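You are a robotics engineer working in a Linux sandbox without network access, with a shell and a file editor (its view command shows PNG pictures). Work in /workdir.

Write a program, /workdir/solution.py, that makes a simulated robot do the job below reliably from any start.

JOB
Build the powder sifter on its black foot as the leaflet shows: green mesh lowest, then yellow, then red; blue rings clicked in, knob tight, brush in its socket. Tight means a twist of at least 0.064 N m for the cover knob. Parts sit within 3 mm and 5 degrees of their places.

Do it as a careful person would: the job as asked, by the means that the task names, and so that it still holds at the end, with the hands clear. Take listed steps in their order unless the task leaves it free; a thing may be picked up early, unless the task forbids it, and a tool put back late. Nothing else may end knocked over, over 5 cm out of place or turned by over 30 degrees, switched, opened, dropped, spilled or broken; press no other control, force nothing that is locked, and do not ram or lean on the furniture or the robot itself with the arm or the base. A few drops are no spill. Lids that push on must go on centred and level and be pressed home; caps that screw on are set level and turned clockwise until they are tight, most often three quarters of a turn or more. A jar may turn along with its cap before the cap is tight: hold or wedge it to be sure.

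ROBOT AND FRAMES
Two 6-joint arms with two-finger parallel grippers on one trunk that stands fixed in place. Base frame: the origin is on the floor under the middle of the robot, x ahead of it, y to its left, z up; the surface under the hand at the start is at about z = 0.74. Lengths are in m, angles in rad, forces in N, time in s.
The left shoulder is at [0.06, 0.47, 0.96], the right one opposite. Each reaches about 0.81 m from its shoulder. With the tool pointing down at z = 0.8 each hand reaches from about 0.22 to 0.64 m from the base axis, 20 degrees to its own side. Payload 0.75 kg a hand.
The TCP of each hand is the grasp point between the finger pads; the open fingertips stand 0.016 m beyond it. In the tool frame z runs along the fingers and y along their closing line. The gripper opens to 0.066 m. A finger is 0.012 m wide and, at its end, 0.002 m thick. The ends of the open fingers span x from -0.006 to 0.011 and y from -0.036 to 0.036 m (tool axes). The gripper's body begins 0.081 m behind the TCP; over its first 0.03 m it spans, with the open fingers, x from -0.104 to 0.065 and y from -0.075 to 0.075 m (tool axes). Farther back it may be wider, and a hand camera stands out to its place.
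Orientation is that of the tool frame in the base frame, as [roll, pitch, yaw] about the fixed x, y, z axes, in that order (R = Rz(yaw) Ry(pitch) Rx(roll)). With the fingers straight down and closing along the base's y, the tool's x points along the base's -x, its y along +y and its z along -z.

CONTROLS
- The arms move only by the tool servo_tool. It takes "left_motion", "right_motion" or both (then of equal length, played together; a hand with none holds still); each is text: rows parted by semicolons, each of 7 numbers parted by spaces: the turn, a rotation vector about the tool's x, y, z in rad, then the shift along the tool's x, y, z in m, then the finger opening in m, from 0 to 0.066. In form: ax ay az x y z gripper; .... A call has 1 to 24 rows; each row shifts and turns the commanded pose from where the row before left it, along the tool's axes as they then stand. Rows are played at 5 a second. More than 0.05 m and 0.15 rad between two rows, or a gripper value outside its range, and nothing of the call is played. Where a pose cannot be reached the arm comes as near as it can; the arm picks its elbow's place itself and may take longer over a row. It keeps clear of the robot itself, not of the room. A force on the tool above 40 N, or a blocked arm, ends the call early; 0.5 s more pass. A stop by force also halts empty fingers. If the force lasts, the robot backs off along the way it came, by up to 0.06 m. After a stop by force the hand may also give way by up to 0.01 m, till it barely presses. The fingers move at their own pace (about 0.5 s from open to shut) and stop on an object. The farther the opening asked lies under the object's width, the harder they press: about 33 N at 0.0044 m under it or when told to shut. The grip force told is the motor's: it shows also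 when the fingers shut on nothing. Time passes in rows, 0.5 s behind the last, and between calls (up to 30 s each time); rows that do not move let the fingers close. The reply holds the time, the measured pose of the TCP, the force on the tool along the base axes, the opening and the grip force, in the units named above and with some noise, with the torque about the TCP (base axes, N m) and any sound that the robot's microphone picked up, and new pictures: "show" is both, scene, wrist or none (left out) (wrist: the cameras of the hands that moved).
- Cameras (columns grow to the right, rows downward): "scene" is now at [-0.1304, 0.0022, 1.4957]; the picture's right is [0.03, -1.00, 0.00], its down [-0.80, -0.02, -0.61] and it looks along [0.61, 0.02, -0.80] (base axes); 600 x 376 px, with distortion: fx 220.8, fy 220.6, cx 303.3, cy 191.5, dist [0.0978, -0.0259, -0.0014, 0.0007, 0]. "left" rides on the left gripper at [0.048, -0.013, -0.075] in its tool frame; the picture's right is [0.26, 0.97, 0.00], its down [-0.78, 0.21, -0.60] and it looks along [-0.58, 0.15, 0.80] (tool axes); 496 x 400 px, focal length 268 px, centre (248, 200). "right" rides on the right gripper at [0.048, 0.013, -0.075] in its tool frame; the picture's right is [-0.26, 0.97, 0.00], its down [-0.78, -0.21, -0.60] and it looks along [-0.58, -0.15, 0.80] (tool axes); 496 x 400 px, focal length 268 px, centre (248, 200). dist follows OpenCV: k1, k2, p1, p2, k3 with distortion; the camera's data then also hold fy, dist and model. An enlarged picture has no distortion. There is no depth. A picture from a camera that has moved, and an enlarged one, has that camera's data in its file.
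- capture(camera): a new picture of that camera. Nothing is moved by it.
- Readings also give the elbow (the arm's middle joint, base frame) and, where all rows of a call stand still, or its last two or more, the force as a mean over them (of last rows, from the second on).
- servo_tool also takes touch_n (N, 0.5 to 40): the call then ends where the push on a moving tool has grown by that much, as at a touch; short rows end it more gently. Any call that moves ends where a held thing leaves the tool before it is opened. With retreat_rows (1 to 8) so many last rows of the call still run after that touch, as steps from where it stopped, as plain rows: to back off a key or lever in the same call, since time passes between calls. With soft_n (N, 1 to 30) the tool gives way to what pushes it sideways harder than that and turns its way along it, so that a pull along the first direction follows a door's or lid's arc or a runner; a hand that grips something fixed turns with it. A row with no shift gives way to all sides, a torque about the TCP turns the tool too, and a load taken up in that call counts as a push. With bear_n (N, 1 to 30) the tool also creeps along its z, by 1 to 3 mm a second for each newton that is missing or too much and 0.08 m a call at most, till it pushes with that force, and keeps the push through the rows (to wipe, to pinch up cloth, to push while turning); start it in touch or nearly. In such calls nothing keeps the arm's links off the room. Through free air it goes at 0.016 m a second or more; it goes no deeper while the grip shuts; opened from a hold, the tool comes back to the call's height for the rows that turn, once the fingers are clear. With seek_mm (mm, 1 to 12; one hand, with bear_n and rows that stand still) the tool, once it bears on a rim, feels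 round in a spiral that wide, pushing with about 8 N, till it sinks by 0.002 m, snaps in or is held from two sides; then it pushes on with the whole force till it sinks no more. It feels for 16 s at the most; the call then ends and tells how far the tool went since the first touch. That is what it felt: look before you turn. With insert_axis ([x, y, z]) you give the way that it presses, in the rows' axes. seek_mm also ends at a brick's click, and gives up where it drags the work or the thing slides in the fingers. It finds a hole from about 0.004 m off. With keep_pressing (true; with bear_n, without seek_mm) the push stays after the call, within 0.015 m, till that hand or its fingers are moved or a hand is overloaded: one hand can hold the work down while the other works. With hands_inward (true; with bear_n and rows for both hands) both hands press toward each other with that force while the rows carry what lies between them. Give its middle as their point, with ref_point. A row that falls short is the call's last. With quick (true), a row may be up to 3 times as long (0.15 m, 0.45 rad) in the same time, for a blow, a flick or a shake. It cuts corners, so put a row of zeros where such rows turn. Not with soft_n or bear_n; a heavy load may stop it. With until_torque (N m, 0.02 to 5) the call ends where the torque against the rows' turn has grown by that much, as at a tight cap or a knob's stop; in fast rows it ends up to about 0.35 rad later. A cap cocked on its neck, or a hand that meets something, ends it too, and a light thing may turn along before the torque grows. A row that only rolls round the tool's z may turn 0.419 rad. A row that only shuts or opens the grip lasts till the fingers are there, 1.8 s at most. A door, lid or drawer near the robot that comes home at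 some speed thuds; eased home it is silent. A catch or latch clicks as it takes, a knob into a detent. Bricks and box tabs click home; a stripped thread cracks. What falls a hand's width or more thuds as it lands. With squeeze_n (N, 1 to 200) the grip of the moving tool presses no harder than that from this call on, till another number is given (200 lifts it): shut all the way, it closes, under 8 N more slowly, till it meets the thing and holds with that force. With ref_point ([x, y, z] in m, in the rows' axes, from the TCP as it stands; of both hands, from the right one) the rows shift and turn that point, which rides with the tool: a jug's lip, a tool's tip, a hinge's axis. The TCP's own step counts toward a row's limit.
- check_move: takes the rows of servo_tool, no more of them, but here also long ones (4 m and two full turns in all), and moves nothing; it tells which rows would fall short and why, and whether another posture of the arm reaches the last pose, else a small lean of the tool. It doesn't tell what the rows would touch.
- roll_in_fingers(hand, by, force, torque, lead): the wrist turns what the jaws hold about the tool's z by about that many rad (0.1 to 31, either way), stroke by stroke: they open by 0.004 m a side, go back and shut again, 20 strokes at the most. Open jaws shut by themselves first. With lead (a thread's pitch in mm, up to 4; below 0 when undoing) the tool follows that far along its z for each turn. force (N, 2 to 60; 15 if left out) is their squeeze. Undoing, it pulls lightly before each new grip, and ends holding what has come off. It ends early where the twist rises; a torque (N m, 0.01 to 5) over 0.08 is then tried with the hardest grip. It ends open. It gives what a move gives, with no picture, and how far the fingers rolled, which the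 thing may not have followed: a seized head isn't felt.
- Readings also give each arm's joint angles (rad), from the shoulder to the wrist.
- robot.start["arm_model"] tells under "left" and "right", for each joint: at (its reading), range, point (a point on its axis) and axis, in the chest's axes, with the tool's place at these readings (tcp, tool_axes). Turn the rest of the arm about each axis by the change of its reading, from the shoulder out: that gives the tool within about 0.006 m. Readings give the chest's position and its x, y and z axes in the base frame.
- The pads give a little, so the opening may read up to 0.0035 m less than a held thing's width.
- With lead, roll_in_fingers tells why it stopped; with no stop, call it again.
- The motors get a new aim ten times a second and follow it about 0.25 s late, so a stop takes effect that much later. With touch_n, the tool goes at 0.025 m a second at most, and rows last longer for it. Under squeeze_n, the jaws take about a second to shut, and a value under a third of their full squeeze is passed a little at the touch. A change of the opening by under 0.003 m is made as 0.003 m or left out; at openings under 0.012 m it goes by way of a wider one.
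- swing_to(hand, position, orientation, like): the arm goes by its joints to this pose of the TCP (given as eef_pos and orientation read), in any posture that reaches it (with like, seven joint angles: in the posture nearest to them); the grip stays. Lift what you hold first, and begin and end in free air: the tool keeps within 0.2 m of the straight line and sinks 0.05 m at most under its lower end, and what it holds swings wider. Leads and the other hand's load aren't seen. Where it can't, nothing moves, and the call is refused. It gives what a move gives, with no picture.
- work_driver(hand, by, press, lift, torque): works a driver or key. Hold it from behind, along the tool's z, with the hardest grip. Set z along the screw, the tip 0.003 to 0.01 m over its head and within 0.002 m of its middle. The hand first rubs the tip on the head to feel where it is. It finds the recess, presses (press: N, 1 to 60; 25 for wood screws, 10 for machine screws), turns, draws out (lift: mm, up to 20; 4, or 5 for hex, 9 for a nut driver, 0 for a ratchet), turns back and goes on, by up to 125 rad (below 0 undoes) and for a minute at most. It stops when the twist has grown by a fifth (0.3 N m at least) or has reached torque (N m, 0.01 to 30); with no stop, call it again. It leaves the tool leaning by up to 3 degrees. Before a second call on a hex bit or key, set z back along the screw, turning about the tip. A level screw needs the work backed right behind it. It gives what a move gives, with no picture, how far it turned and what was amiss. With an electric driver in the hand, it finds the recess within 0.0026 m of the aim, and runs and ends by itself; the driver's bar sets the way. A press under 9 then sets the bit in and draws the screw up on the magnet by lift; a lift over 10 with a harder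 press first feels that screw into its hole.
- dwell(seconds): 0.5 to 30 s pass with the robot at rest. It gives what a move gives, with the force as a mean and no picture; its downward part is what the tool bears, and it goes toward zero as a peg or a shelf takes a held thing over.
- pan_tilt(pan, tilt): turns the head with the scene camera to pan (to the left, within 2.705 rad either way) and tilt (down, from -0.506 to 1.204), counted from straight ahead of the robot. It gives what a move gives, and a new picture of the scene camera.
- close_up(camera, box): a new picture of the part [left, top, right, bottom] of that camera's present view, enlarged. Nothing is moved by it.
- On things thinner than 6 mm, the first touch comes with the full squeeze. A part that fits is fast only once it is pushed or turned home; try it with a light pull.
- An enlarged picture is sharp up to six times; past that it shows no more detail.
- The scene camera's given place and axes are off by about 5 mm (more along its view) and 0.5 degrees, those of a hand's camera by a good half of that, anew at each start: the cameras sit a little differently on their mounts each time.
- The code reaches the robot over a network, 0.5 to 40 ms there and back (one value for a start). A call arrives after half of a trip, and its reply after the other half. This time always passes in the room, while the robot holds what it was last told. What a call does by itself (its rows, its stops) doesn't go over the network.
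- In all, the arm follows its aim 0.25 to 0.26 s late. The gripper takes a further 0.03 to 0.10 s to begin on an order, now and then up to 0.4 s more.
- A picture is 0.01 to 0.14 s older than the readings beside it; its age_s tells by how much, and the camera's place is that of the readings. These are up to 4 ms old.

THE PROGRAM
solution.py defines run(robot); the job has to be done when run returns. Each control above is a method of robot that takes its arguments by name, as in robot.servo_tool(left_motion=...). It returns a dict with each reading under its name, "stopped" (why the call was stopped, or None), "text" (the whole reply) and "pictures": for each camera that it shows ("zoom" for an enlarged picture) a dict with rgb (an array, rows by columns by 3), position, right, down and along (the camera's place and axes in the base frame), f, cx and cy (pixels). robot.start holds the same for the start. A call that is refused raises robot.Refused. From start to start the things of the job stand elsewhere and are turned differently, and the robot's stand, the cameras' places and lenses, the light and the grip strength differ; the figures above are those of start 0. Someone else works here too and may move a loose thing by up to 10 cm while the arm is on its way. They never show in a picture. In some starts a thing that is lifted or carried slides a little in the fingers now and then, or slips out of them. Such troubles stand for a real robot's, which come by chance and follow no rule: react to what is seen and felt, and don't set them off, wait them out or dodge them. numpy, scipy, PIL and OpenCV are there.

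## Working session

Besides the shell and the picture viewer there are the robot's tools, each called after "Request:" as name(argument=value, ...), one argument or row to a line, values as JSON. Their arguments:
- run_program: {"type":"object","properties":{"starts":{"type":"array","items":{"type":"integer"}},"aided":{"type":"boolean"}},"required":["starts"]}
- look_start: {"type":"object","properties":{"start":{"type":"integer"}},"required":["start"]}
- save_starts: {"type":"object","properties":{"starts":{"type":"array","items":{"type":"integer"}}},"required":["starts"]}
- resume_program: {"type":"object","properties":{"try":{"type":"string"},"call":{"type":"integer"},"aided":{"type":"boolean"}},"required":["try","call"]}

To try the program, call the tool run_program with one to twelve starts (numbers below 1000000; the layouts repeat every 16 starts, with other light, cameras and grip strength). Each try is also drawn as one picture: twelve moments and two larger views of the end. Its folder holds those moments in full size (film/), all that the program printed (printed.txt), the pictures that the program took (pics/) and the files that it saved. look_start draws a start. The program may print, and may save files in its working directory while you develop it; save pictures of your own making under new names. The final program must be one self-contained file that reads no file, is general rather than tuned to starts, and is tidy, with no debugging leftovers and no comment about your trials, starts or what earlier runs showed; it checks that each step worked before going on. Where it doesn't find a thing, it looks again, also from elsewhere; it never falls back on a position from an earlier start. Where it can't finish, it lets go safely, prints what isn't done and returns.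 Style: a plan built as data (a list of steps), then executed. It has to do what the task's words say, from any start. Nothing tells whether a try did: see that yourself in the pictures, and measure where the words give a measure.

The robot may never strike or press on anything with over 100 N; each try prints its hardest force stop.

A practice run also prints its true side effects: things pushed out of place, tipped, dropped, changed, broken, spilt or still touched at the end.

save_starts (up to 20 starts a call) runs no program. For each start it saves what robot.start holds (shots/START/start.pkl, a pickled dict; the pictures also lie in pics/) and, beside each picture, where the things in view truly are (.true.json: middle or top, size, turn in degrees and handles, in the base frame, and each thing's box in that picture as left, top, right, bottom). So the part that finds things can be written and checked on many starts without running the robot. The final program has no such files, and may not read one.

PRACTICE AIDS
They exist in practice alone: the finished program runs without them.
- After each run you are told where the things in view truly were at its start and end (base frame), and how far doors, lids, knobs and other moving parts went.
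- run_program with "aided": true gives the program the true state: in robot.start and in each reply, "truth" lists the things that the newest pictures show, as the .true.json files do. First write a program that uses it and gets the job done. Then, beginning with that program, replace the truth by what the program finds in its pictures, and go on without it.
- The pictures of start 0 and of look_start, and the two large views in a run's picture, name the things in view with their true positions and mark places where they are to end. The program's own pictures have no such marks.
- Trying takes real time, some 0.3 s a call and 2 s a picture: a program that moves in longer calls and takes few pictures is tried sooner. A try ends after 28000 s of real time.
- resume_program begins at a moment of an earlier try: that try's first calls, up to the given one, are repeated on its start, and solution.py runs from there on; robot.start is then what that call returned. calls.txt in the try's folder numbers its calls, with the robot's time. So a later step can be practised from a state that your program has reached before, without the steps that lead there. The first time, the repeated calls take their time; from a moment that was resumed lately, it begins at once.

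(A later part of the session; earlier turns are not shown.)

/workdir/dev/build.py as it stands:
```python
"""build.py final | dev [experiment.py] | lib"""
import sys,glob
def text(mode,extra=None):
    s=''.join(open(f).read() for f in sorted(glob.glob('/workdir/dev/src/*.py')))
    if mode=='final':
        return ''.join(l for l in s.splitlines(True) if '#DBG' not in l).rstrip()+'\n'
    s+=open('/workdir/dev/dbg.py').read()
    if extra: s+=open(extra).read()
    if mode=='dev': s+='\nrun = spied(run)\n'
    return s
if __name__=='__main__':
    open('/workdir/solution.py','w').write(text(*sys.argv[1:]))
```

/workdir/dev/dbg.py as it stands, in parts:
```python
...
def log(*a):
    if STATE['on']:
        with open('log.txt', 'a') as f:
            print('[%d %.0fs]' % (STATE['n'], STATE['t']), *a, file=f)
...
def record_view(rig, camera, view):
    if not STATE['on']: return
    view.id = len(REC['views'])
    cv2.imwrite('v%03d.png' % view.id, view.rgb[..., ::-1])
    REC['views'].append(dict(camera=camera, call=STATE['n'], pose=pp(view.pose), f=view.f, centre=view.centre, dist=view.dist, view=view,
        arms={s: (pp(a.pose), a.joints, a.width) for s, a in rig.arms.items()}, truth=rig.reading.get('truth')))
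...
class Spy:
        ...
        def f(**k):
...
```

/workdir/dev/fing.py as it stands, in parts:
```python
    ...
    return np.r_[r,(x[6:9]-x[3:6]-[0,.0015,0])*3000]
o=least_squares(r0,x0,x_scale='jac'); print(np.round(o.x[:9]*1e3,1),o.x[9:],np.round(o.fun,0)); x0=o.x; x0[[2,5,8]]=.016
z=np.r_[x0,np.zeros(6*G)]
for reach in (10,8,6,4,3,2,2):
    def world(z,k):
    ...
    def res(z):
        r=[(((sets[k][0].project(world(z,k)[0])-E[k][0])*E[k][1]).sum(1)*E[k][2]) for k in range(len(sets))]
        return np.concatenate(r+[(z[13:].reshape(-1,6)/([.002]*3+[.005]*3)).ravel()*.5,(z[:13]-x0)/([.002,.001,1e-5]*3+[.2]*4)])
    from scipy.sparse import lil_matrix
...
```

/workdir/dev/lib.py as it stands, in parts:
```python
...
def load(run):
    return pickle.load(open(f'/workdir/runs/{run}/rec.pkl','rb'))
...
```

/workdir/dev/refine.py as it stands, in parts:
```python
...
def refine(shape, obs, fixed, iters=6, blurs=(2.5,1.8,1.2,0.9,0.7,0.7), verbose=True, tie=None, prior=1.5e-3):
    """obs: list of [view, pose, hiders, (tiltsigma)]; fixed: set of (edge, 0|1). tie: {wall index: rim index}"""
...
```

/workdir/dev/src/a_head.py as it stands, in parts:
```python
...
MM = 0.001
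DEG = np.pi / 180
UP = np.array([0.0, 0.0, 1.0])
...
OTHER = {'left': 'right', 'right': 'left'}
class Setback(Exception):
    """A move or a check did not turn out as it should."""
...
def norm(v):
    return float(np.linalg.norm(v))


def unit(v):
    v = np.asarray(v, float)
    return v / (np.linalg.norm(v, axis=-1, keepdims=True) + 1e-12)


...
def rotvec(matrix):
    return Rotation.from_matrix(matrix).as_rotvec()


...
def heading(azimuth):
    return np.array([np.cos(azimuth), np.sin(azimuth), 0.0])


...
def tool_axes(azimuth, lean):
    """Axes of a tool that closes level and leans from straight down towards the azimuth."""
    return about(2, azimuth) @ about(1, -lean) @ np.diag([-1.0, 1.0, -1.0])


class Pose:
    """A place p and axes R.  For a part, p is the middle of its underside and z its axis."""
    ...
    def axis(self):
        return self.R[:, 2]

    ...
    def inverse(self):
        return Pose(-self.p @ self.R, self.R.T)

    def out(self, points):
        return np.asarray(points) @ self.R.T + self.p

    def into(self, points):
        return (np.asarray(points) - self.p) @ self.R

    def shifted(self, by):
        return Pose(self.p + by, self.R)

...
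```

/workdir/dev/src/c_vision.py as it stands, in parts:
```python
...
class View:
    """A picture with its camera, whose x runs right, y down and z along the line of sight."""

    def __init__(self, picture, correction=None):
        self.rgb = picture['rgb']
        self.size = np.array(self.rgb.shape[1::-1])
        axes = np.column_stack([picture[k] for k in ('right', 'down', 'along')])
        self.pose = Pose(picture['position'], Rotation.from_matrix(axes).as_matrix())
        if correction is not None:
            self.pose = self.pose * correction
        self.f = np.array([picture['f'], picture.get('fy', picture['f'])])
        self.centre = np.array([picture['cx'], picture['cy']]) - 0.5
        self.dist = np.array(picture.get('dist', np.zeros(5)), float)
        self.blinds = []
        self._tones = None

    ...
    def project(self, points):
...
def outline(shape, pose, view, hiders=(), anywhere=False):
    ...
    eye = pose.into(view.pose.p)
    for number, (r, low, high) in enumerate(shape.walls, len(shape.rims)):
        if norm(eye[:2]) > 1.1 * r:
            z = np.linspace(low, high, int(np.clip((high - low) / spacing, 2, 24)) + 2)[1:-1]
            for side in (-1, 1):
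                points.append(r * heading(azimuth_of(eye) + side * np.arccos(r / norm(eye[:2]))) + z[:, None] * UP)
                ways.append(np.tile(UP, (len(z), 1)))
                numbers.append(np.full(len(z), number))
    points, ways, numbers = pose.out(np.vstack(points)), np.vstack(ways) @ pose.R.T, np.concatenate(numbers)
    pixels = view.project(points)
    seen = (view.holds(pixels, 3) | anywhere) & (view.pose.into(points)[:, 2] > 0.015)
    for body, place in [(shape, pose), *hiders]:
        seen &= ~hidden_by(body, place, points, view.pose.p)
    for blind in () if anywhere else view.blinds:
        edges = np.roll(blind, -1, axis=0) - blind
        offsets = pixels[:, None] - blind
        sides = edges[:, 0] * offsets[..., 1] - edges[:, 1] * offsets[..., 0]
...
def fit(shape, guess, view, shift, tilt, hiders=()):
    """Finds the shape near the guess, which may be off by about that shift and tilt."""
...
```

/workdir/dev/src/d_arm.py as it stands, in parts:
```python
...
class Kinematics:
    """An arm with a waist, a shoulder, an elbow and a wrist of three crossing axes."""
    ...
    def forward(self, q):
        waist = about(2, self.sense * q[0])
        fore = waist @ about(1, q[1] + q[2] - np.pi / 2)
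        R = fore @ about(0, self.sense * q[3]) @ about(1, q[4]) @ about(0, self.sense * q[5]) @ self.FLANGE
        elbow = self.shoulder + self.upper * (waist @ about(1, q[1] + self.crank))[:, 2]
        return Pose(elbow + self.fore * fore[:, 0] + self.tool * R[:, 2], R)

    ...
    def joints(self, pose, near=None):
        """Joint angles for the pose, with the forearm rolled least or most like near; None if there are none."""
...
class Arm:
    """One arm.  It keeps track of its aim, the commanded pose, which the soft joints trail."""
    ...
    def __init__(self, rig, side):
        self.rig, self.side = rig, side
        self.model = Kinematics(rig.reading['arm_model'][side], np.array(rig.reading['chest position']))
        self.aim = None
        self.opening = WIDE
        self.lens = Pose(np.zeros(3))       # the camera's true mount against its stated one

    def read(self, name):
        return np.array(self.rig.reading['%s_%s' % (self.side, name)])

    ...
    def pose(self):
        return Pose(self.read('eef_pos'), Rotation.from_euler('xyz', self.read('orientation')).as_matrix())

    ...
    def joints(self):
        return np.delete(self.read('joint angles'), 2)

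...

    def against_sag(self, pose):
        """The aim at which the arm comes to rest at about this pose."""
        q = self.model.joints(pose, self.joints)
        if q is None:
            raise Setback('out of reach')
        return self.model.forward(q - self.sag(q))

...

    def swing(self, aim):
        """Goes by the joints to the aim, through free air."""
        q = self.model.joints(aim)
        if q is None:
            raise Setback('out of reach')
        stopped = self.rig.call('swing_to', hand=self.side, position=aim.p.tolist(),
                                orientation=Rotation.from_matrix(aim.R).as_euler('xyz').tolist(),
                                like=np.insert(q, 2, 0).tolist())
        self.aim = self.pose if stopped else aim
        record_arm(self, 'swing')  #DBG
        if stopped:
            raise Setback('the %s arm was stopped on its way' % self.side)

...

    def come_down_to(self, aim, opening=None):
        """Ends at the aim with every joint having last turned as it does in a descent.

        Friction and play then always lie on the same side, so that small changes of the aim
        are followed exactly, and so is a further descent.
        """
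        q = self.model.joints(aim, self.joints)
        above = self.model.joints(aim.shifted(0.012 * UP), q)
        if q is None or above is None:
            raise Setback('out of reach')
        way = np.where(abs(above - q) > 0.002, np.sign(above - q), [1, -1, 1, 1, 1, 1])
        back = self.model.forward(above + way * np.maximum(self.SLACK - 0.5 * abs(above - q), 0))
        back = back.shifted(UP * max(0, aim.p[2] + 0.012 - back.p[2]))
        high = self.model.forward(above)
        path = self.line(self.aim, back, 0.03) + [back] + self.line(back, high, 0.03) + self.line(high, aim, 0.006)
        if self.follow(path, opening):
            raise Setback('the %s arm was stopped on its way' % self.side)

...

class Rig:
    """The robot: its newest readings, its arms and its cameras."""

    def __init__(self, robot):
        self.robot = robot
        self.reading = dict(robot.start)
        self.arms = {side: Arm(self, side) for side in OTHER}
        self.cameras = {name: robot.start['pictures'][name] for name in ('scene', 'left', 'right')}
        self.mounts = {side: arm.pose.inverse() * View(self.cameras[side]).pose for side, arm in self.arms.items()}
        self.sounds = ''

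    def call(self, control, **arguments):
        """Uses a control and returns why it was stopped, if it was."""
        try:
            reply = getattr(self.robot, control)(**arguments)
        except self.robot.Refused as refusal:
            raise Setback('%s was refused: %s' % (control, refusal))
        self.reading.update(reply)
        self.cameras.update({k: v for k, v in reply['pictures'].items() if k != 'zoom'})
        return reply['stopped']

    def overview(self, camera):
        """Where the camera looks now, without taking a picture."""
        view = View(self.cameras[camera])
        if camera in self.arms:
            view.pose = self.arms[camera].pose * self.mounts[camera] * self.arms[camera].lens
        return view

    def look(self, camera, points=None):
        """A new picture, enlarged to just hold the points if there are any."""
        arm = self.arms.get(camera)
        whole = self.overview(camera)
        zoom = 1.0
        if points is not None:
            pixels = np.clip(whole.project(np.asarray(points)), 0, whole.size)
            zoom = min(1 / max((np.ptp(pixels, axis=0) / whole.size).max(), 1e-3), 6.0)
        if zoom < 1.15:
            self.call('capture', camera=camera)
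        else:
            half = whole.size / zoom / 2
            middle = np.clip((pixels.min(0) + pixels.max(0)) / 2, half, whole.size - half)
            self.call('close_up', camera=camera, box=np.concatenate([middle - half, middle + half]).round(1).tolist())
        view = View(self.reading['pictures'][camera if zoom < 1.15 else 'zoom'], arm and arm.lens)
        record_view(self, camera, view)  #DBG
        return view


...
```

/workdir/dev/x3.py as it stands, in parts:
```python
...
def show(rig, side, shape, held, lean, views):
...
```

View /workdir/pics/m.png

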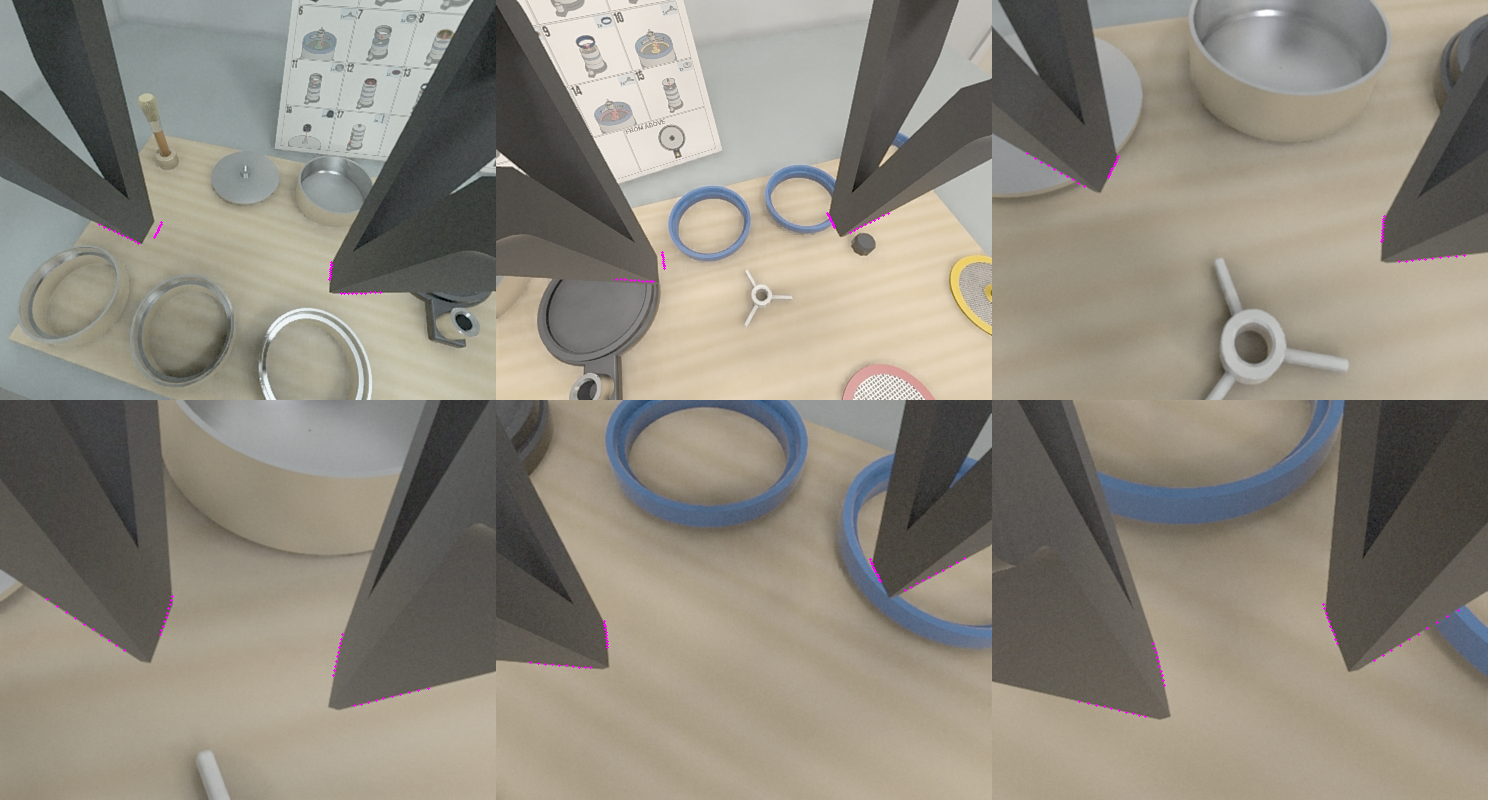

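```bash
cd /workdir/dev; sed -i 's/x0=o.x; x0\[\[2,5,8\]\]=.016/x0=np.array([-.0015,0,.016, .007,0,.016, .0072,.002,.016, -.37,.1, .21,.425])/; s/\[.002,.001,1e-5\]\*3/[.002,.001,1e-5,1e-5,.001,1e-5,.002,.001,1e-5]/; s/(10,8,6,4,3,2,2)/(14,10,8,6,4,3,2,2)/' fing.py; python fing.py | tail -4
```

```text
3 [-1.07 -0.13 16.    7.   -0.09 16.    8.58  2.09 16.  ] [-0.357  0.097  0.208  0.419] med 0.14
2 [-1.07 -0.13 16.    7.   -0.09 16.    8.58  2.07 16.  ] [-0.357  0.098  0.208  0.422] med 0.13
2 [-1.07 -0.13 16.    7.   -0.09 16.    8.58  2.04 16.  ] [-0.357  0.097  0.207  0.422] med 0.13
mean L [ 0.1353 -0.2682 -1.0719  0.6867  2.1877  8.7107] mean R [ 0.3639 -0.0462 -2.0657  0.0001 -0.5731 -2.7812] sd [ 2.5188  1.9154  3.2521  3.738   6.5451 23.6465]
```

View /workdir/pics/m.png

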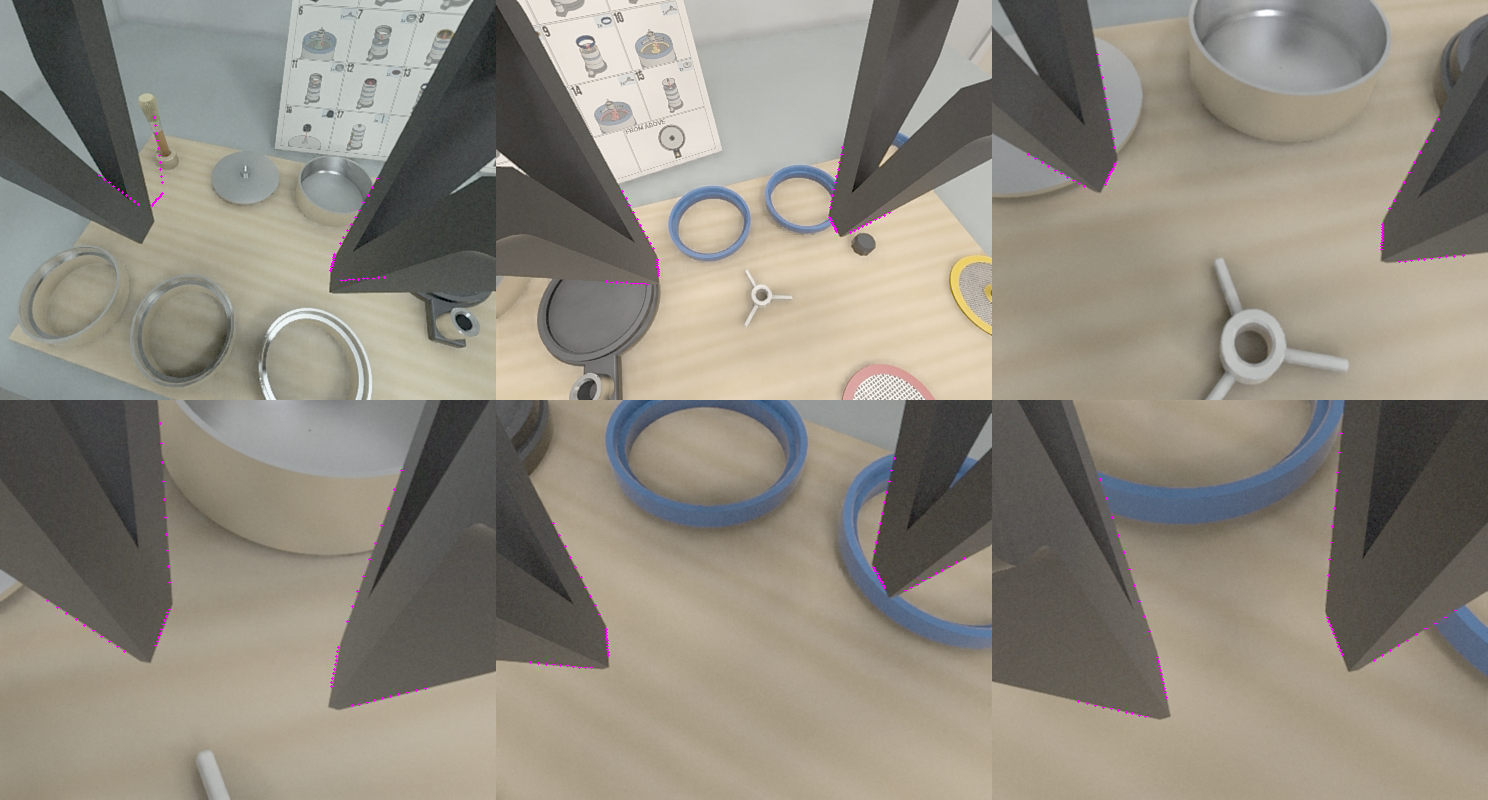

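```bash
cd /workdir/dev
cat > t7.py <<'E'
from lib import *
for run in ('009_start0','009_start6'):
    rec=load(run); last={}; t0=0
    for name,k,r in rec['calls']:
        if name=='swing_to':
            s=k['hand']; q=np.delete(r[s+'_joint angles'],2); like=np.delete(k['like'],2)
            if abs(q-like).max()>.3 or len(last)<2: print(run,s,'from',np.round(last.get(s,[0]),2),'like',np.round(like,2),'got',np.round(q,2),'dt %.1f'%(r['t']-t0))
        for s in OTHER:
            if s+'_joint angles' in r: last[s]=np.delete(r[s+'_joint angles'],2)
        t0=r.get('t',t0)
st=pickle.load(open('/workdir/shots/0/start.pkl','rb')); print(st['arm_model']['left']['range'])
E
python t7.py
```

```text
009_start0 left from [0] like [ 0.46 -0.28  2.07 -0.    1.35  0.46] got [ 0.47 -0.26  2.07  0.    1.35  0.46] dt 1.7
009_start6 left from [0] like [ 0.46 -0.28  2.07 -0.    1.35  0.46] got [ 0.47 -0.26  2.07  0.    1.36  0.46] dt 1.3
[[-3.05433, 3.05433], [-1.81514, 1.22173], [0.0, 0.0], [0.03491, 3.10669], [-3.05433, 3.05433], [-1.8326, 2.19911], [-3.05433, 3.05433]]
```

```bash
cd /workdir/dev; cat > t7.py <<'E'
from lib import *
rec=load('009_start0'); t0=0
for name,k,r in rec['calls'][:40]:
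    if 'left_joint angles' in r:
        print(name,k.get('hand',''),len(k.get('left_motion','').split(';')),np.round(np.delete(r['left_joint angles'],2),2),'dt %.1f'%(r['t']-t0),[l for l in r.items() if l[0] not in ('t','stopped','truth') and not l[0].startswith(('left_','right_','chest','head'))]); t0=r['t']
E
python t7.py | cut -c1-200
```

```text
swing_to left 1 [ 0.47 -0.26  2.07  0.    1.35  0.46] dt 1.7 []
swing_to right 1 [ 0.47 -0.26  2.07  0.    1.35  0.46] dt 1.4 []
swing_to left 1 [ 1.14 -0.13  2.41 -0.8   0.88  1.88] dt 1.7 []
servo_tool  2 [ 1.14  0.02  2.48 -0.96  0.74  2.12] dt 1.0 [("left joints allow a turn about the tool's z of", [5.061, -0.873])]
servo_tool  7 [ 0.93  0.14  2.58 -1.39  0.57  2.4 ] dt 2.3 [("left joints allow a turn about the tool's z of", [2.618, -0.698])]
servo_tool  5 [ 0.93  0.14  2.59 -1.38  0.57  2.39] dt 1.8 [("left joints allow a turn about the tool's z of", [2.443, -0.698])]
servo_tool  2 [ 0.93  0.14  2.59 -1.38  0.57  2.39] dt 1.2 [("left joints allow a turn about the tool's z of", [2.443, -0.698])]
servo_tool  5 [ 0.93  0.26  2.59 -1.56  0.56  2.6 ] dt 1.5 [("left joints allow a turn about the tool's z of", [2.269, -0.349])]
servo_tool  4 [ 0.93  0.26  2.6  -1.57  0.56  2.6 ] dt 1.6 [("left joints allow a turn about the tool's z of", [2.269, -0.349])]
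servo_tool  3 [ 0.92  0.1   2.6  -1.29  0.57  2.27] dt 1.1 [("left joints allow a turn about the tool's z of", [5.236, -0.698])]
servo_tool  2 [ 0.92 -0.2   2.52 -0.87  0.75  1.74] dt 0.9 [("left joints allow a turn about the tool's z of", [4.712, -1.222])]
swing_to left 1 [ 0.76  0.58  1.26  0.08  0.69 -0.14] dt 2.2 []
swing_to right 1 [ 0.76  0.58  1.26  0.08  0.69 -0.14] dt 1.7 []
swing_to right 1 [ 0.76  0.58  1.26  0.08  0.69 -0.14] dt 1.7 []
swing_to left 1 [ 0.92 -0.14  2.54 -0.95  0.7   1.85] dt 2.3 []
servo_tool  6 [ 0.92  0.12  2.59 -1.35  0.57  2.35] dt 1.7 [("left joints allow a turn about the tool's z of", [2.618, -0.698])]
servo_tool  4 [ 0.92  0.24  2.6  -1.55  0.56  2.6 ] dt 1.3 [("left joints allow a turn about the tool's z of", [2.269, -0.349])]
servo_tool  3 [ 0.92  0.25  2.6  -1.56  0.56  2.6 ] dt 1.3 [("left joints allow a turn about the tool's z of", [2.269, -0.349])]
servo_tool  3 [ 0.93 -0.14  2.55 -0.95  0.7   1.85] dt 1.1 [("left joints allow a turn about the tool's z of", [4.887, -1.222])]
swing_to left 1 [ 0.47 -0.26  2.08 -0.    1.35  0.47] dt 1.8 []
swing_to left 1 [ 1.25  0.08  2.16 -0.81  0.81  1.7 ] dt 1.7 []
servo_tool  2 [ 1.25  0.19  2.21 -0.94  0.7   1.88] dt 0.9 [("left joints allow a turn about the tool's z of", [4.887, -1.047])]
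servo_tool  7 [ 1.22  0.45  1.95 -0.98  0.7   1.88] dt 2.3 [("left joints allow a turn about the tool's z of", [4.887, -1.047])]
servo_tool  5 [ 1.21  0.44  1.96 -0.99  0.68  1.87] dt 1.7 [("left joints allow a turn about the tool's z of", [4.887, -1.047])]
servo_tool  2 [ 1.21  0.44  1.96 -0.98  0.68  1.87] dt 1.3 [("left joints allow a turn about the tool's z of", [4.887, -1.047])]
servo_tool  4 [ 1.2   0.5   1.97 -1.05  0.65  1.95] dt 1.4 [("left joints allow a turn about the tool's z of", [2.094, -1.047])]
servo_tool  4 [ 1.2   0.51  1.97 -1.07  0.65  1.96] dt 1.5 [("left joints allow a turn about the tool's z of", [2.094, -1.047])]
servo_tool  3 [ 1.2   0.44  1.97 -0.96  0.7   1.84] dt 1.1 [("left joints allow a turn about the tool's z of", [4.887, -1.222])]
```

```bash
cd /workdir/dev; cat > t8.py <<'E'
from lib import *
st=pickle.load(open('/workdir/shots/0/start.pkl','rb'))
M={s:Kinematics(st['arm_model'][s],np.array(st['chest position'])) for s in OTHER}
def jac(m,q):
    P=m.forward(q); J=np.zeros((6,6))
    for i in range(6):
        d=q.copy(); d[i]+=1e-5; Q=m.forward(d); J[:3,i]=(Q.p-P.p)/1e-5; J[3:,i]=rotvec(Q.R@P.R.T)/1e-5
    return J
for run in ('009_start0','009_start1','009_start6','009_start9'):
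    X=[];Y=[];G=[]
    for a in load(run)['arm']:
        if a['qa'] is None or a['stopped'] or abs(a['q'][4])<.3 or a['width']<0.026 and a['width']>0.0005: continue
        m=M[a['side']]; q=a['q']; d=a['qa']-q
        if abs(d).max()>.06: continue
        J=jac(m,q); X.append(d); Y.append(J.T@np.r_[a['force'],a['torque']])
        P=m.forward(q); tool=[(np.cross(J[3:,i],P.axis))[2] for i in range(6)]; xx=[(np.cross(J[3:,i],P.R[:,0]))[2] for i in range(6)]
        G.append([[1,np.sin(q[1]+m.crank),np.sin(q[1]+q[2]),tool[i],xx[i]] for i in range(6)])
    X,Y,G=map(np.array,(X,Y,G)); print(run,len(X))
    for i in range(6):
        A=np.c_[X[:,i],G[:,i]]; c=np.linalg.lstsq(A,Y[:,i],rcond=1e-6)[0]; print('  j',i,'K %.0f'%c[0],'sag coef',np.round(-c[1:]/c[0],4),'res %.3f'%np.std(A@c-Y[:,i]),'tau sd %.2f range %.2f'%(Y[:,i].std(),np.ptp(Y[:,i])),'d range %.4f'%np.ptp(X[:,i]))
E
python t8.py
```

```text
009_start0 39
  j 0 K -18 sag coef [ 0.0244 -0.0297 -0.0227  0.     -0.    ] res 0.229 tau sd 0.27 range 1.31 d range 0.0104
  j 1 K -111 sag coef [-0.0086 -0.0248 -0.0089 -0.0521  0.003 ] res 0.412 tau sd 0.97 range 4.42 d range 0.0420
  j 2 K -141 sag coef [-0.0118 -0.0098 -0.0027 -0.0471  0.0003] res 0.510 tau sd 1.53 range 6.02 d range 0.0262
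  j 3 K 10 sag coef [ 0.0222 -0.0341 -0.009  -0.0243 -0.0298] res 0.154 tau sd 0.18 range 0.81 d range 0.0330
  j 4 K -31 sag coef [-0.004   0.0455  0.0053 -0.0917 -0.0374] res 0.514 tau sd 0.97 range 4.02 d range 0.0210
  j 5 K 0 sag coef [-0.2068 -0.0793  0.207   0.     -3.1833] res 0.032 tau sd 0.04 range 0.15 d range 0.0410
009_start1 39
  j 0 K -16 sag coef [-0.0093 -0.0145  0.0136  0.     -0.    ] res 0.389 tau sd 0.40 range 1.97 d range 0.0100
  j 1 K -105 sag coef [-0.0662  0.0089  0.0751 -0.0226 -0.0285] res 0.565 tau sd 1.61 range 5.29 d range 0.0372
  j 2 K -166 sag coef [-0.0295  0.0165  0.0389  0.0044 -0.0223] res 0.729 tau sd 1.90 range 6.75 d range 0.0320
  j 3 K -2 sag coef [-0.3333  0.0792  0.3175 -0.1013  0.1186] res 0.147 tau sd 0.16 range 0.62 d range 0.0330
  j 4 K -39 sag coef [-0.0795  0.0725  0.0499 -0.0337 -0.0026] res 0.628 tau sd 1.05 range 3.97 d range 0.0236
  j 5 K 2 sag coef [-0.074   0.0258  0.0611  0.     -2.322 ] res 0.042 tau sd 0.05 range 0.18 d range 0.0315
009_start6 27
  j 0 K 18 sag coef [ 0.0045  0.008  -0.0107 -0.     -0.    ] res 0.264 tau sd 0.27 range 1.31 d range 0.0092
  j 1 K -143 sag coef [ 0.0081 -0.0348 -0.0287 -0.0391  0.0026] res 0.528 tau sd 1.51 range 5.27 d range 0.0339
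  j 2 K -173 sag coef [ 0.01   -0.0371 -0.0405 -0.0537  0.0161] res 0.456 tau sd 1.75 range 5.32 d range 0.0251
  j 3 K -3 sag coef [ 0.0521  0.0464 -0.0935  0.105   0.1152] res 0.159 tau sd 0.17 range 0.67 d range 0.0422
  j 4 K -7 sag coef [ 0.1314 -0.1269 -0.0625 -0.4829 -0.3013] res 0.467 tau sd 0.88 range 3.48 d range 0.0228
  j 5 K 0 sag coef [-0.2578 -0.0241  0.3384 -0.      1.7815] res 0.040 tau sd 0.04 range 0.15 d range 0.0373
009_start9 24
  j 0 K 5 sag coef [ 0.2256  0.0382 -0.2632 -0.     -0.    ] res 0.414 tau sd 0.43 range 2.25 d range 0.0102
  j 1 K -27 sag coef [-0.0544  0.0133 -0.1074  0.0271  0.1738] res 0.696 tau sd 1.08 range 4.61 d range 0.0388
  j 2 K -197 sag coef [-0.0178  0.0074  0.0098 -0.002  -0.0044] res 1.088 tau sd 1.93 range 6.73 d range 0.0280
  j 3 K -4 sag coef [-0.0438  0.0601 -0.0005  0.1662  0.1316] res 0.105 tau sd 0.12 range 0.40 d range 0.0314
  j 4 K 75 sag coef [ 0.0627 -0.0168 -0.0694  0.0229  0.0219] res 1.159 tau sd 1.32 range 5.16 d range 0.0238
  j 5 K 3 sag coef [-0.0136 -0.0043  0.0142  0.     -0.2608] res 0.034 tau sd 0.04 range 0.16 d range 0.0281
```

```bash
cd /workdir/dev; cat > src/b_parts.py <<'E'
# ------------------------------------------------------------------- parts

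class Shape:
    """The drawing of a round part, in mm above its underside.

    tubes (inner radius, outer radius, low, high) are its bulk, rims (radius, height) the circles
    that show as edges, and walls (radius, low, high) the cylinders whose sides show.  pinch tells
    how it is taken: the radius of the pinched wall (0 for a pin or hub), the height of the
    fingertips and the thickness between them.  spokes (radius, height) bound what else stands out.
    """

    def __init__(self, name, tubes, rims=(), walls=(), middle=None, pinch=(0, 0, 0), spokes=(), lines=()):
        self.name = name
        self.tubes = np.reshape(tubes, (-1, 4)) * MM
        self.rims = np.reshape(rims, (-1, 2)) * MM
        self.walls = np.reshape(walls, (-1, 3)) * MM
        self.lines = np.reshape(lines, (-1, 2, 3)) * MM
        self.bulk = np.vstack([self.tubes[:, [1, 3]], np.reshape(spokes, (-1, 2)) * MM])
        self.radius, self.height = self.tubes[:, [1, 3]].max(0, initial=0)
        self.middle = self.height if middle is None else middle * MM
        self.pinch_radius, self.pinch_height, self.thickness = np.array(pinch) * MM
        self.opening = self.thickness + 22 * MM


FOOT = Shape('foot', [(0, 61.5, 0, 12), (51, 58, 12, 21)],
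             [(58, 22.3), (52.7, 22.7), (50.8, 20.4), (62, 11.7), (61.3, 0), (58.1, 14.4)], [(62, 1, 11)])
SOCKET = Shape('socket', [(7.5, 12.6, 0, 26)],
               [(12.25, 26.5), (9.4, 26.6), (7.4, 24.4), (12.6, 0), (12.65, 26)], [(12.6, 1, 25)])
PAN = Shape('pan', [(48, 50, 2, 36), (0, 48, 0, 3)], [(50, 36), (47.95, 36), (50, 2)], [(50, 3, 35)],
            pinch=(49, 24, 2))
FRAME = Shape('frame', [(47.5, 50, 25, 37), (43, 50, 7, 25), (43, 46.5, 0, 7)],
              [(50, 37), (47.75, 37), (43, 25), (47, 25), (43, 0), (50, 7)], [(50, 8, 36)], pinch=(46.5, 19.5, 7))
MESH = Shape('mesh', [(38.2, 46.5, 0, 4), (0, 12, 0, 4), (0, 5.9, 4, 22)],
             [(46.5, 4), (38.2, 4), (12, 4), (4.3, 22), (5.9, 20.5), (46.5, 0.8)], [(5.9, 5, 20)],
             middle=4, pinch=(0, 11.5, 11.8))
RING = Shape('ring', [(47.5, 51.5, 11.6, 19.3), (43, 51.5, 7.3, 11.6), (43, 46.5, 0, 7.3)],
             [(51.5, 19.3), (48, 19.3), (43, 11.55), (46.9, 11.6), (43, 0), (51.5, 7.3)], [(51.5, 8, 19)],
             pinch=(47.2, 9.5, 8.5))
SWEEPER = Shape('sweeper', [(6.6, 11, 0, 14)], [(11, 13.6), (7.6, 14), (6.6, 12.9), (10.9, -0.2)], [(11, 5, 13)],
                pinch=(0, 9, 22), spokes=[(37, 5)])
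COVER = Shape('cover', [(0, 51, 6, 10), (0, 20, 10, 12), (43, 46.5, 0, 6), (0, 8, 10, 23), (0, 3, 23, 34)],
              [(51, 10), (51, 6), (8, 13), (8, 23), (2, 34)], [(8, 14, 22), (2.9, 24, 33)],
              middle=10, pinch=(0, 18, 16))
KNOB = Shape('knob', [(0, 12.4, 0, 14), (0, 10, 14, 18)], [(10.05, 18), (12.6, 13.9), (12.65, 0)], [(12.6, 1, 13)],
             pinch=(0, 8, 25))
BRUSH = Shape('brush', [(0, 6.5, 1, 70), (0, 7.5, 70, 88), (0, 8, 88, 119)],
              [(7.5, 70.3), (7.5, 88), (8.5, 119), (5, 0)], [(6.6, 26, 68), (7.6, 72, 86)],
              middle=70, pinch=(0, 50, 13), spokes=[(14, 25), (12, 119)])

TIP = np.array([3.7, 0, 16]) * MM       # between the fingertips, in the tool's frame


def finger_edges(opening, side, back):
    """Points on the four long edges of a finger, that many mm behind its tip, in the tool's frame."""
    across = np.array([(-1.1, -0.1), (8.5, -0.1), (8.6, 2.05), (-1.1, 2.0)])
    slopes = np.array([(-0.357, 0.097), (0.207, 0.097), (0.207, 0.422), (-0.357, 0.3)])
    x, y = (across + back * slopes).T
    return np.column_stack([x, side * (y + opening / MM / 2), np.full(4, 16.0 - back)]) * MM


def fingertips(opening):
    """The edges by which the fingertips show to their own camera."""
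    lines = []
    for side in (-1, 1):
        tip, near, far = (finger_edges(opening, side, back) for back in (0, 20, 30))
        lines += [(tip[0], far[0]), (tip[0], tip[1]), (tip[2], near[2])]
    return Shape('fingertips', [], middle=16, lines=np.array(lines) / MM)


def hand_points(opening):
    """Points that span the hand with its cameras, in the tool's frame."""
    points = [finger_edges(opening, side, back) for side in (-1, 1) for back in (0, 10, 22, 36, 52, 70)]
    for box in ([(-35, 35), (-75, 75), (-111, -81)], [(35, 65), (-28, 28), (-105, -68)],
                [(-104, -50), (-25, 25), (-150, -84)], [(-40, 40), (-40, 40), (-220, -130)]):
        ticks = [np.linspace(low, high, int((high - low) / 30) + 2) for low, high in box]
        points.append(np.stack(np.meshgrid(*ticks), -1).reshape(-1, 3) * MM)
    return np.vstack(points)


def grasp_of(shape, azimuth, lean, side):
    """The tool's pose in the frame of a part.  A wall is pinched on that side of the tool's heading."""
    R = tool_axes(azimuth, lean)
    ahead = 2 * MM * np.tan(lean)
    aside = 0.0
    if shape.pinch_radius:
        ahead = 0.35 * (shape.height - shape.pinch_height + 3 * MM) * np.tan(lean + 12 * DEG)
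        aside = side * np.sqrt(shape.pinch_radius ** 2 - ahead ** 2)
    return Pose(ahead * heading(azimuth) + aside * R[:, 1] + shape.pinch_height * UP - R @ TIP, R)


E
python - <<'E'
s=open('src/c_vision.py').read()
s=s.replace('''    def __init__(self, picture, correction=None):
        self.rgb''','''    def __init__(self, picture):
        self.rgb''').replace('''        if correction is not None:
            self.pose = self.pose * correction
''','')
s=s.replace('''    points, ways, numbers = pose.out(''','''    for start, end in shape.lines:
        points.append(np.linspace(start, end, int(np.clip(norm(end - start) / spacing, 4, 30)) + 2)[1:-1])
        ways.append(np.tile(unit(end - start), (len(points[-1]), 1)))
        numbers.append(np.full(len(points[-1]), -1))  #DBG
    points, ways, numbers = pose.out(''')
open('src/c_vision.py','w').write(s)

s=open('src/d_arm.py').read()
s=s.replace('''        self.lens = Pose(np.zeros(3))       # the camera's true mount against its stated one
''','''        self.mount = self.pose.inverse() * View(rig.reading['pictures'][side]).pose     # of its camera
''')
s=s.replace('''    def swing(self, aim):
        """Goes by the joints to the aim, through free air."""
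        q = self.model.joints(aim)''','''    def swing(self, aim, near=None):
        """Goes by the joints to the aim, through free air."""
        q = self.model.joints(aim, near)''')
s=s.replace('''    def against_sag(self, pose):
        """The aim at which the arm comes to rest at about this pose."""
        q = self.model.joints(pose, self.joints)''','''    def against_sag(self, pose):
        """The aim at which the arm comes to rest at about this pose."""
        q = self.model.joints(pose)''')
s=s.replace("def come_down_to(self, aim, opening=None):","def come_down_to(self, aim, up=UP, opening=None):").replace("aim.shifted(0.012 * UP), q)","aim.shifted(0.012 * up), q)").replace("back.shifted(UP * max(0, aim.p[2] + 0.012 - back.p[2]))","back.shifted(up * max(0, 0.012 - (back.p - aim.p) @ up))")
s=s[:s.index("class Rig:")]+'''class Rig:
    """The robot: its newest readings, its arms and its cameras."""

    def __init__(self, robot):
        self.robot = robot
        self.reading = dict(robot.start)
        self.arms = {side: Arm(self, side) for side in OTHER}
        self.cameras = dict(robot.start['pictures'])

    def call(self, control, **arguments):
        """Uses a control and returns why it was stopped, if it was."""
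        try:
            reply = getattr(self.robot, control)(**arguments)
        except self.robot.Refused as refusal:
            raise Setback('%s was refused: %s' % (control, refusal))
        self.reading.update(reply)
        self.cameras.update(reply['pictures'])
        return reply['stopped']

    def placed(self, camera, view, anchor):
        """Gives a hand camera's view its measured mount, the anchor's correction and the fingers as blinds."""
        arm = self.arms.get(camera)
        if arm:
            tool = anchor * arm.pose
            view.pose = tool * arm.mount
            for side in (-1, 1):
                corners = np.vstack([finger_edges(arm.width - 1.5 * MM, side, back) for back in (-1.5, 40, 72)])
                view.blinds.append(cv2.convexHull(view.project(tool.out(corners)).astype(np.float32))[:, 0])
        return view

    def look(self, camera, points=None, anchor=Pose(np.zeros(3))):
        """A new picture, enlarged to just hold the points if there are any."""
        whole = self.placed(camera, View(self.cameras[camera]), anchor)
        zoom = 1.0
        if points is not None:
            pixels = np.clip(whole.project(np.asarray(points)), 0, whole.size)
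            zoom = min(1 / max((np.ptp(pixels, axis=0) / whole.size).max(), 1e-3), 6.0)
        if zoom < 1.15:
            self.call('capture', camera=camera)
        else:
            half = whole.size / zoom / 2
            middle = np.clip((pixels.min(0) + pixels.max(0)) / 2, half, whole.size - half)
            self.call('close_up', camera=camera, box=np.concatenate([middle - half, middle + half]).round(1).tolist())
        view = self.placed(camera, View(self.cameras[camera if zoom < 1.15 else 'zoom']), anchor)
        record_view(self, camera, view)  #DBG
        return view

    def measure_mount(self, arm):
        """Corrects the place of a hand's camera by where it sees its own fingertips."""
        view = self.look(arm.side, around(arm.pose, 0.045, -0.012, 0.022))
        view.blinds = []
        found = fit(fingertips(arm.width), arm.pose, view, 2.5 * MM, 0.2 * DEG)
        log('mount', arm.side, arm.pose.into(found.pose.p) * 1e3, found.score)  #DBG
        if found.score > 0.45:
            arm.mount = found.pose.inverse() * view.pose


def around(pose, radius, low=0.0, high=0.0):
    """Points that enclose a cylinder about the pose's axis."""
    return pose.out([radius * heading(a) + z * UP for a in np.arange(12) * np.pi / 6 for z in (low, high)])
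'''
open('src/d_arm.py','w').write(s)
E
cat > t9.py <<'E'
from lib import *
def PoseOf(st,side): return Pose(st[side+'_eef_pos'],Rotation.from_euler('xyz',st[side+'_orientation']).as_matrix())
D=[]
for s in range(16):
    st=pickle.load(open(f'/workdir/shots/{s}/start.pkl','rb'))
    for side in OTHER:
        T=PoseOf(st,side); f=fit(fingertips(st[side+'_width']),T,View(st['pictures'][side]),2.5e-3,.2*DEG); D.append([*T.into(f.pose.p)*1e3,f.score,*f.error[:3]*1e3])
D=np.array(D); print(np.round(D[:,:4],1).T); print(D[0::2].mean(0),D[1::2].mean(0),D.std(0))
E
python t9.py
```

```text
[[ 6.1  1.8  0.6  0.1  0.4 -3.8 -0.4  2.3 -2.1 -1.5 -3.8  2.2  0.9  0.8  1.3 -0.7 -1.  -6.3 -2.6 -1.   2.6  2.  -0.7  4.9  1.5 -1.5 -1.2  4.8  0.8  1.1  6.   0.3]
 [ 2.7 -0.4 -0.5 -3.7  2.8 -0.9 -3.6  1.9 -0.4  1.   0.7 -1.1 -0.6  0.1 -2.3 -0.6 -0.6 -3.1 -0.3 -1.1 -2.8  3.1  2.4  3.3  1.5  0.7  0.   0.9 -3.4  0.5 -0.2 -0.1]
 [-4.5 -3.5 -4.6  2.3  1.9 -1.9  3.  -3.   3.1  1.6  2.7 -6.  -0.6 -0.1 -3.4 -6.4 -1.9 -2.2 -0.8 -0.4  0.2 -6.3  2.4 -3.8  1.6 -1.5 -1.5 -1.9 -2.7 -1.1 -6.4  2.1]
 [ 0.9  0.8  0.8  0.8  0.8  0.8  0.8  0.8  0.8  0.8  0.9  0.8  0.9  0.8  0.8  0.7  0.7  0.8  0.7  0.8  0.9  0.8  0.8  0.8  0.8  0.7  0.8  0.8  0.7  0.8  0.8  0.7]]
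[ 0.5202 -0.2848 -0.7134  0.7988  0.1097  0.0789  0.2837] [ 0.3343  0.0362 -2.0139  0.7839  0.1104  0.0801  0.2811] [2.7041 1.8979 2.8886 0.0502 0.0089 0.0071 0.0246]
```

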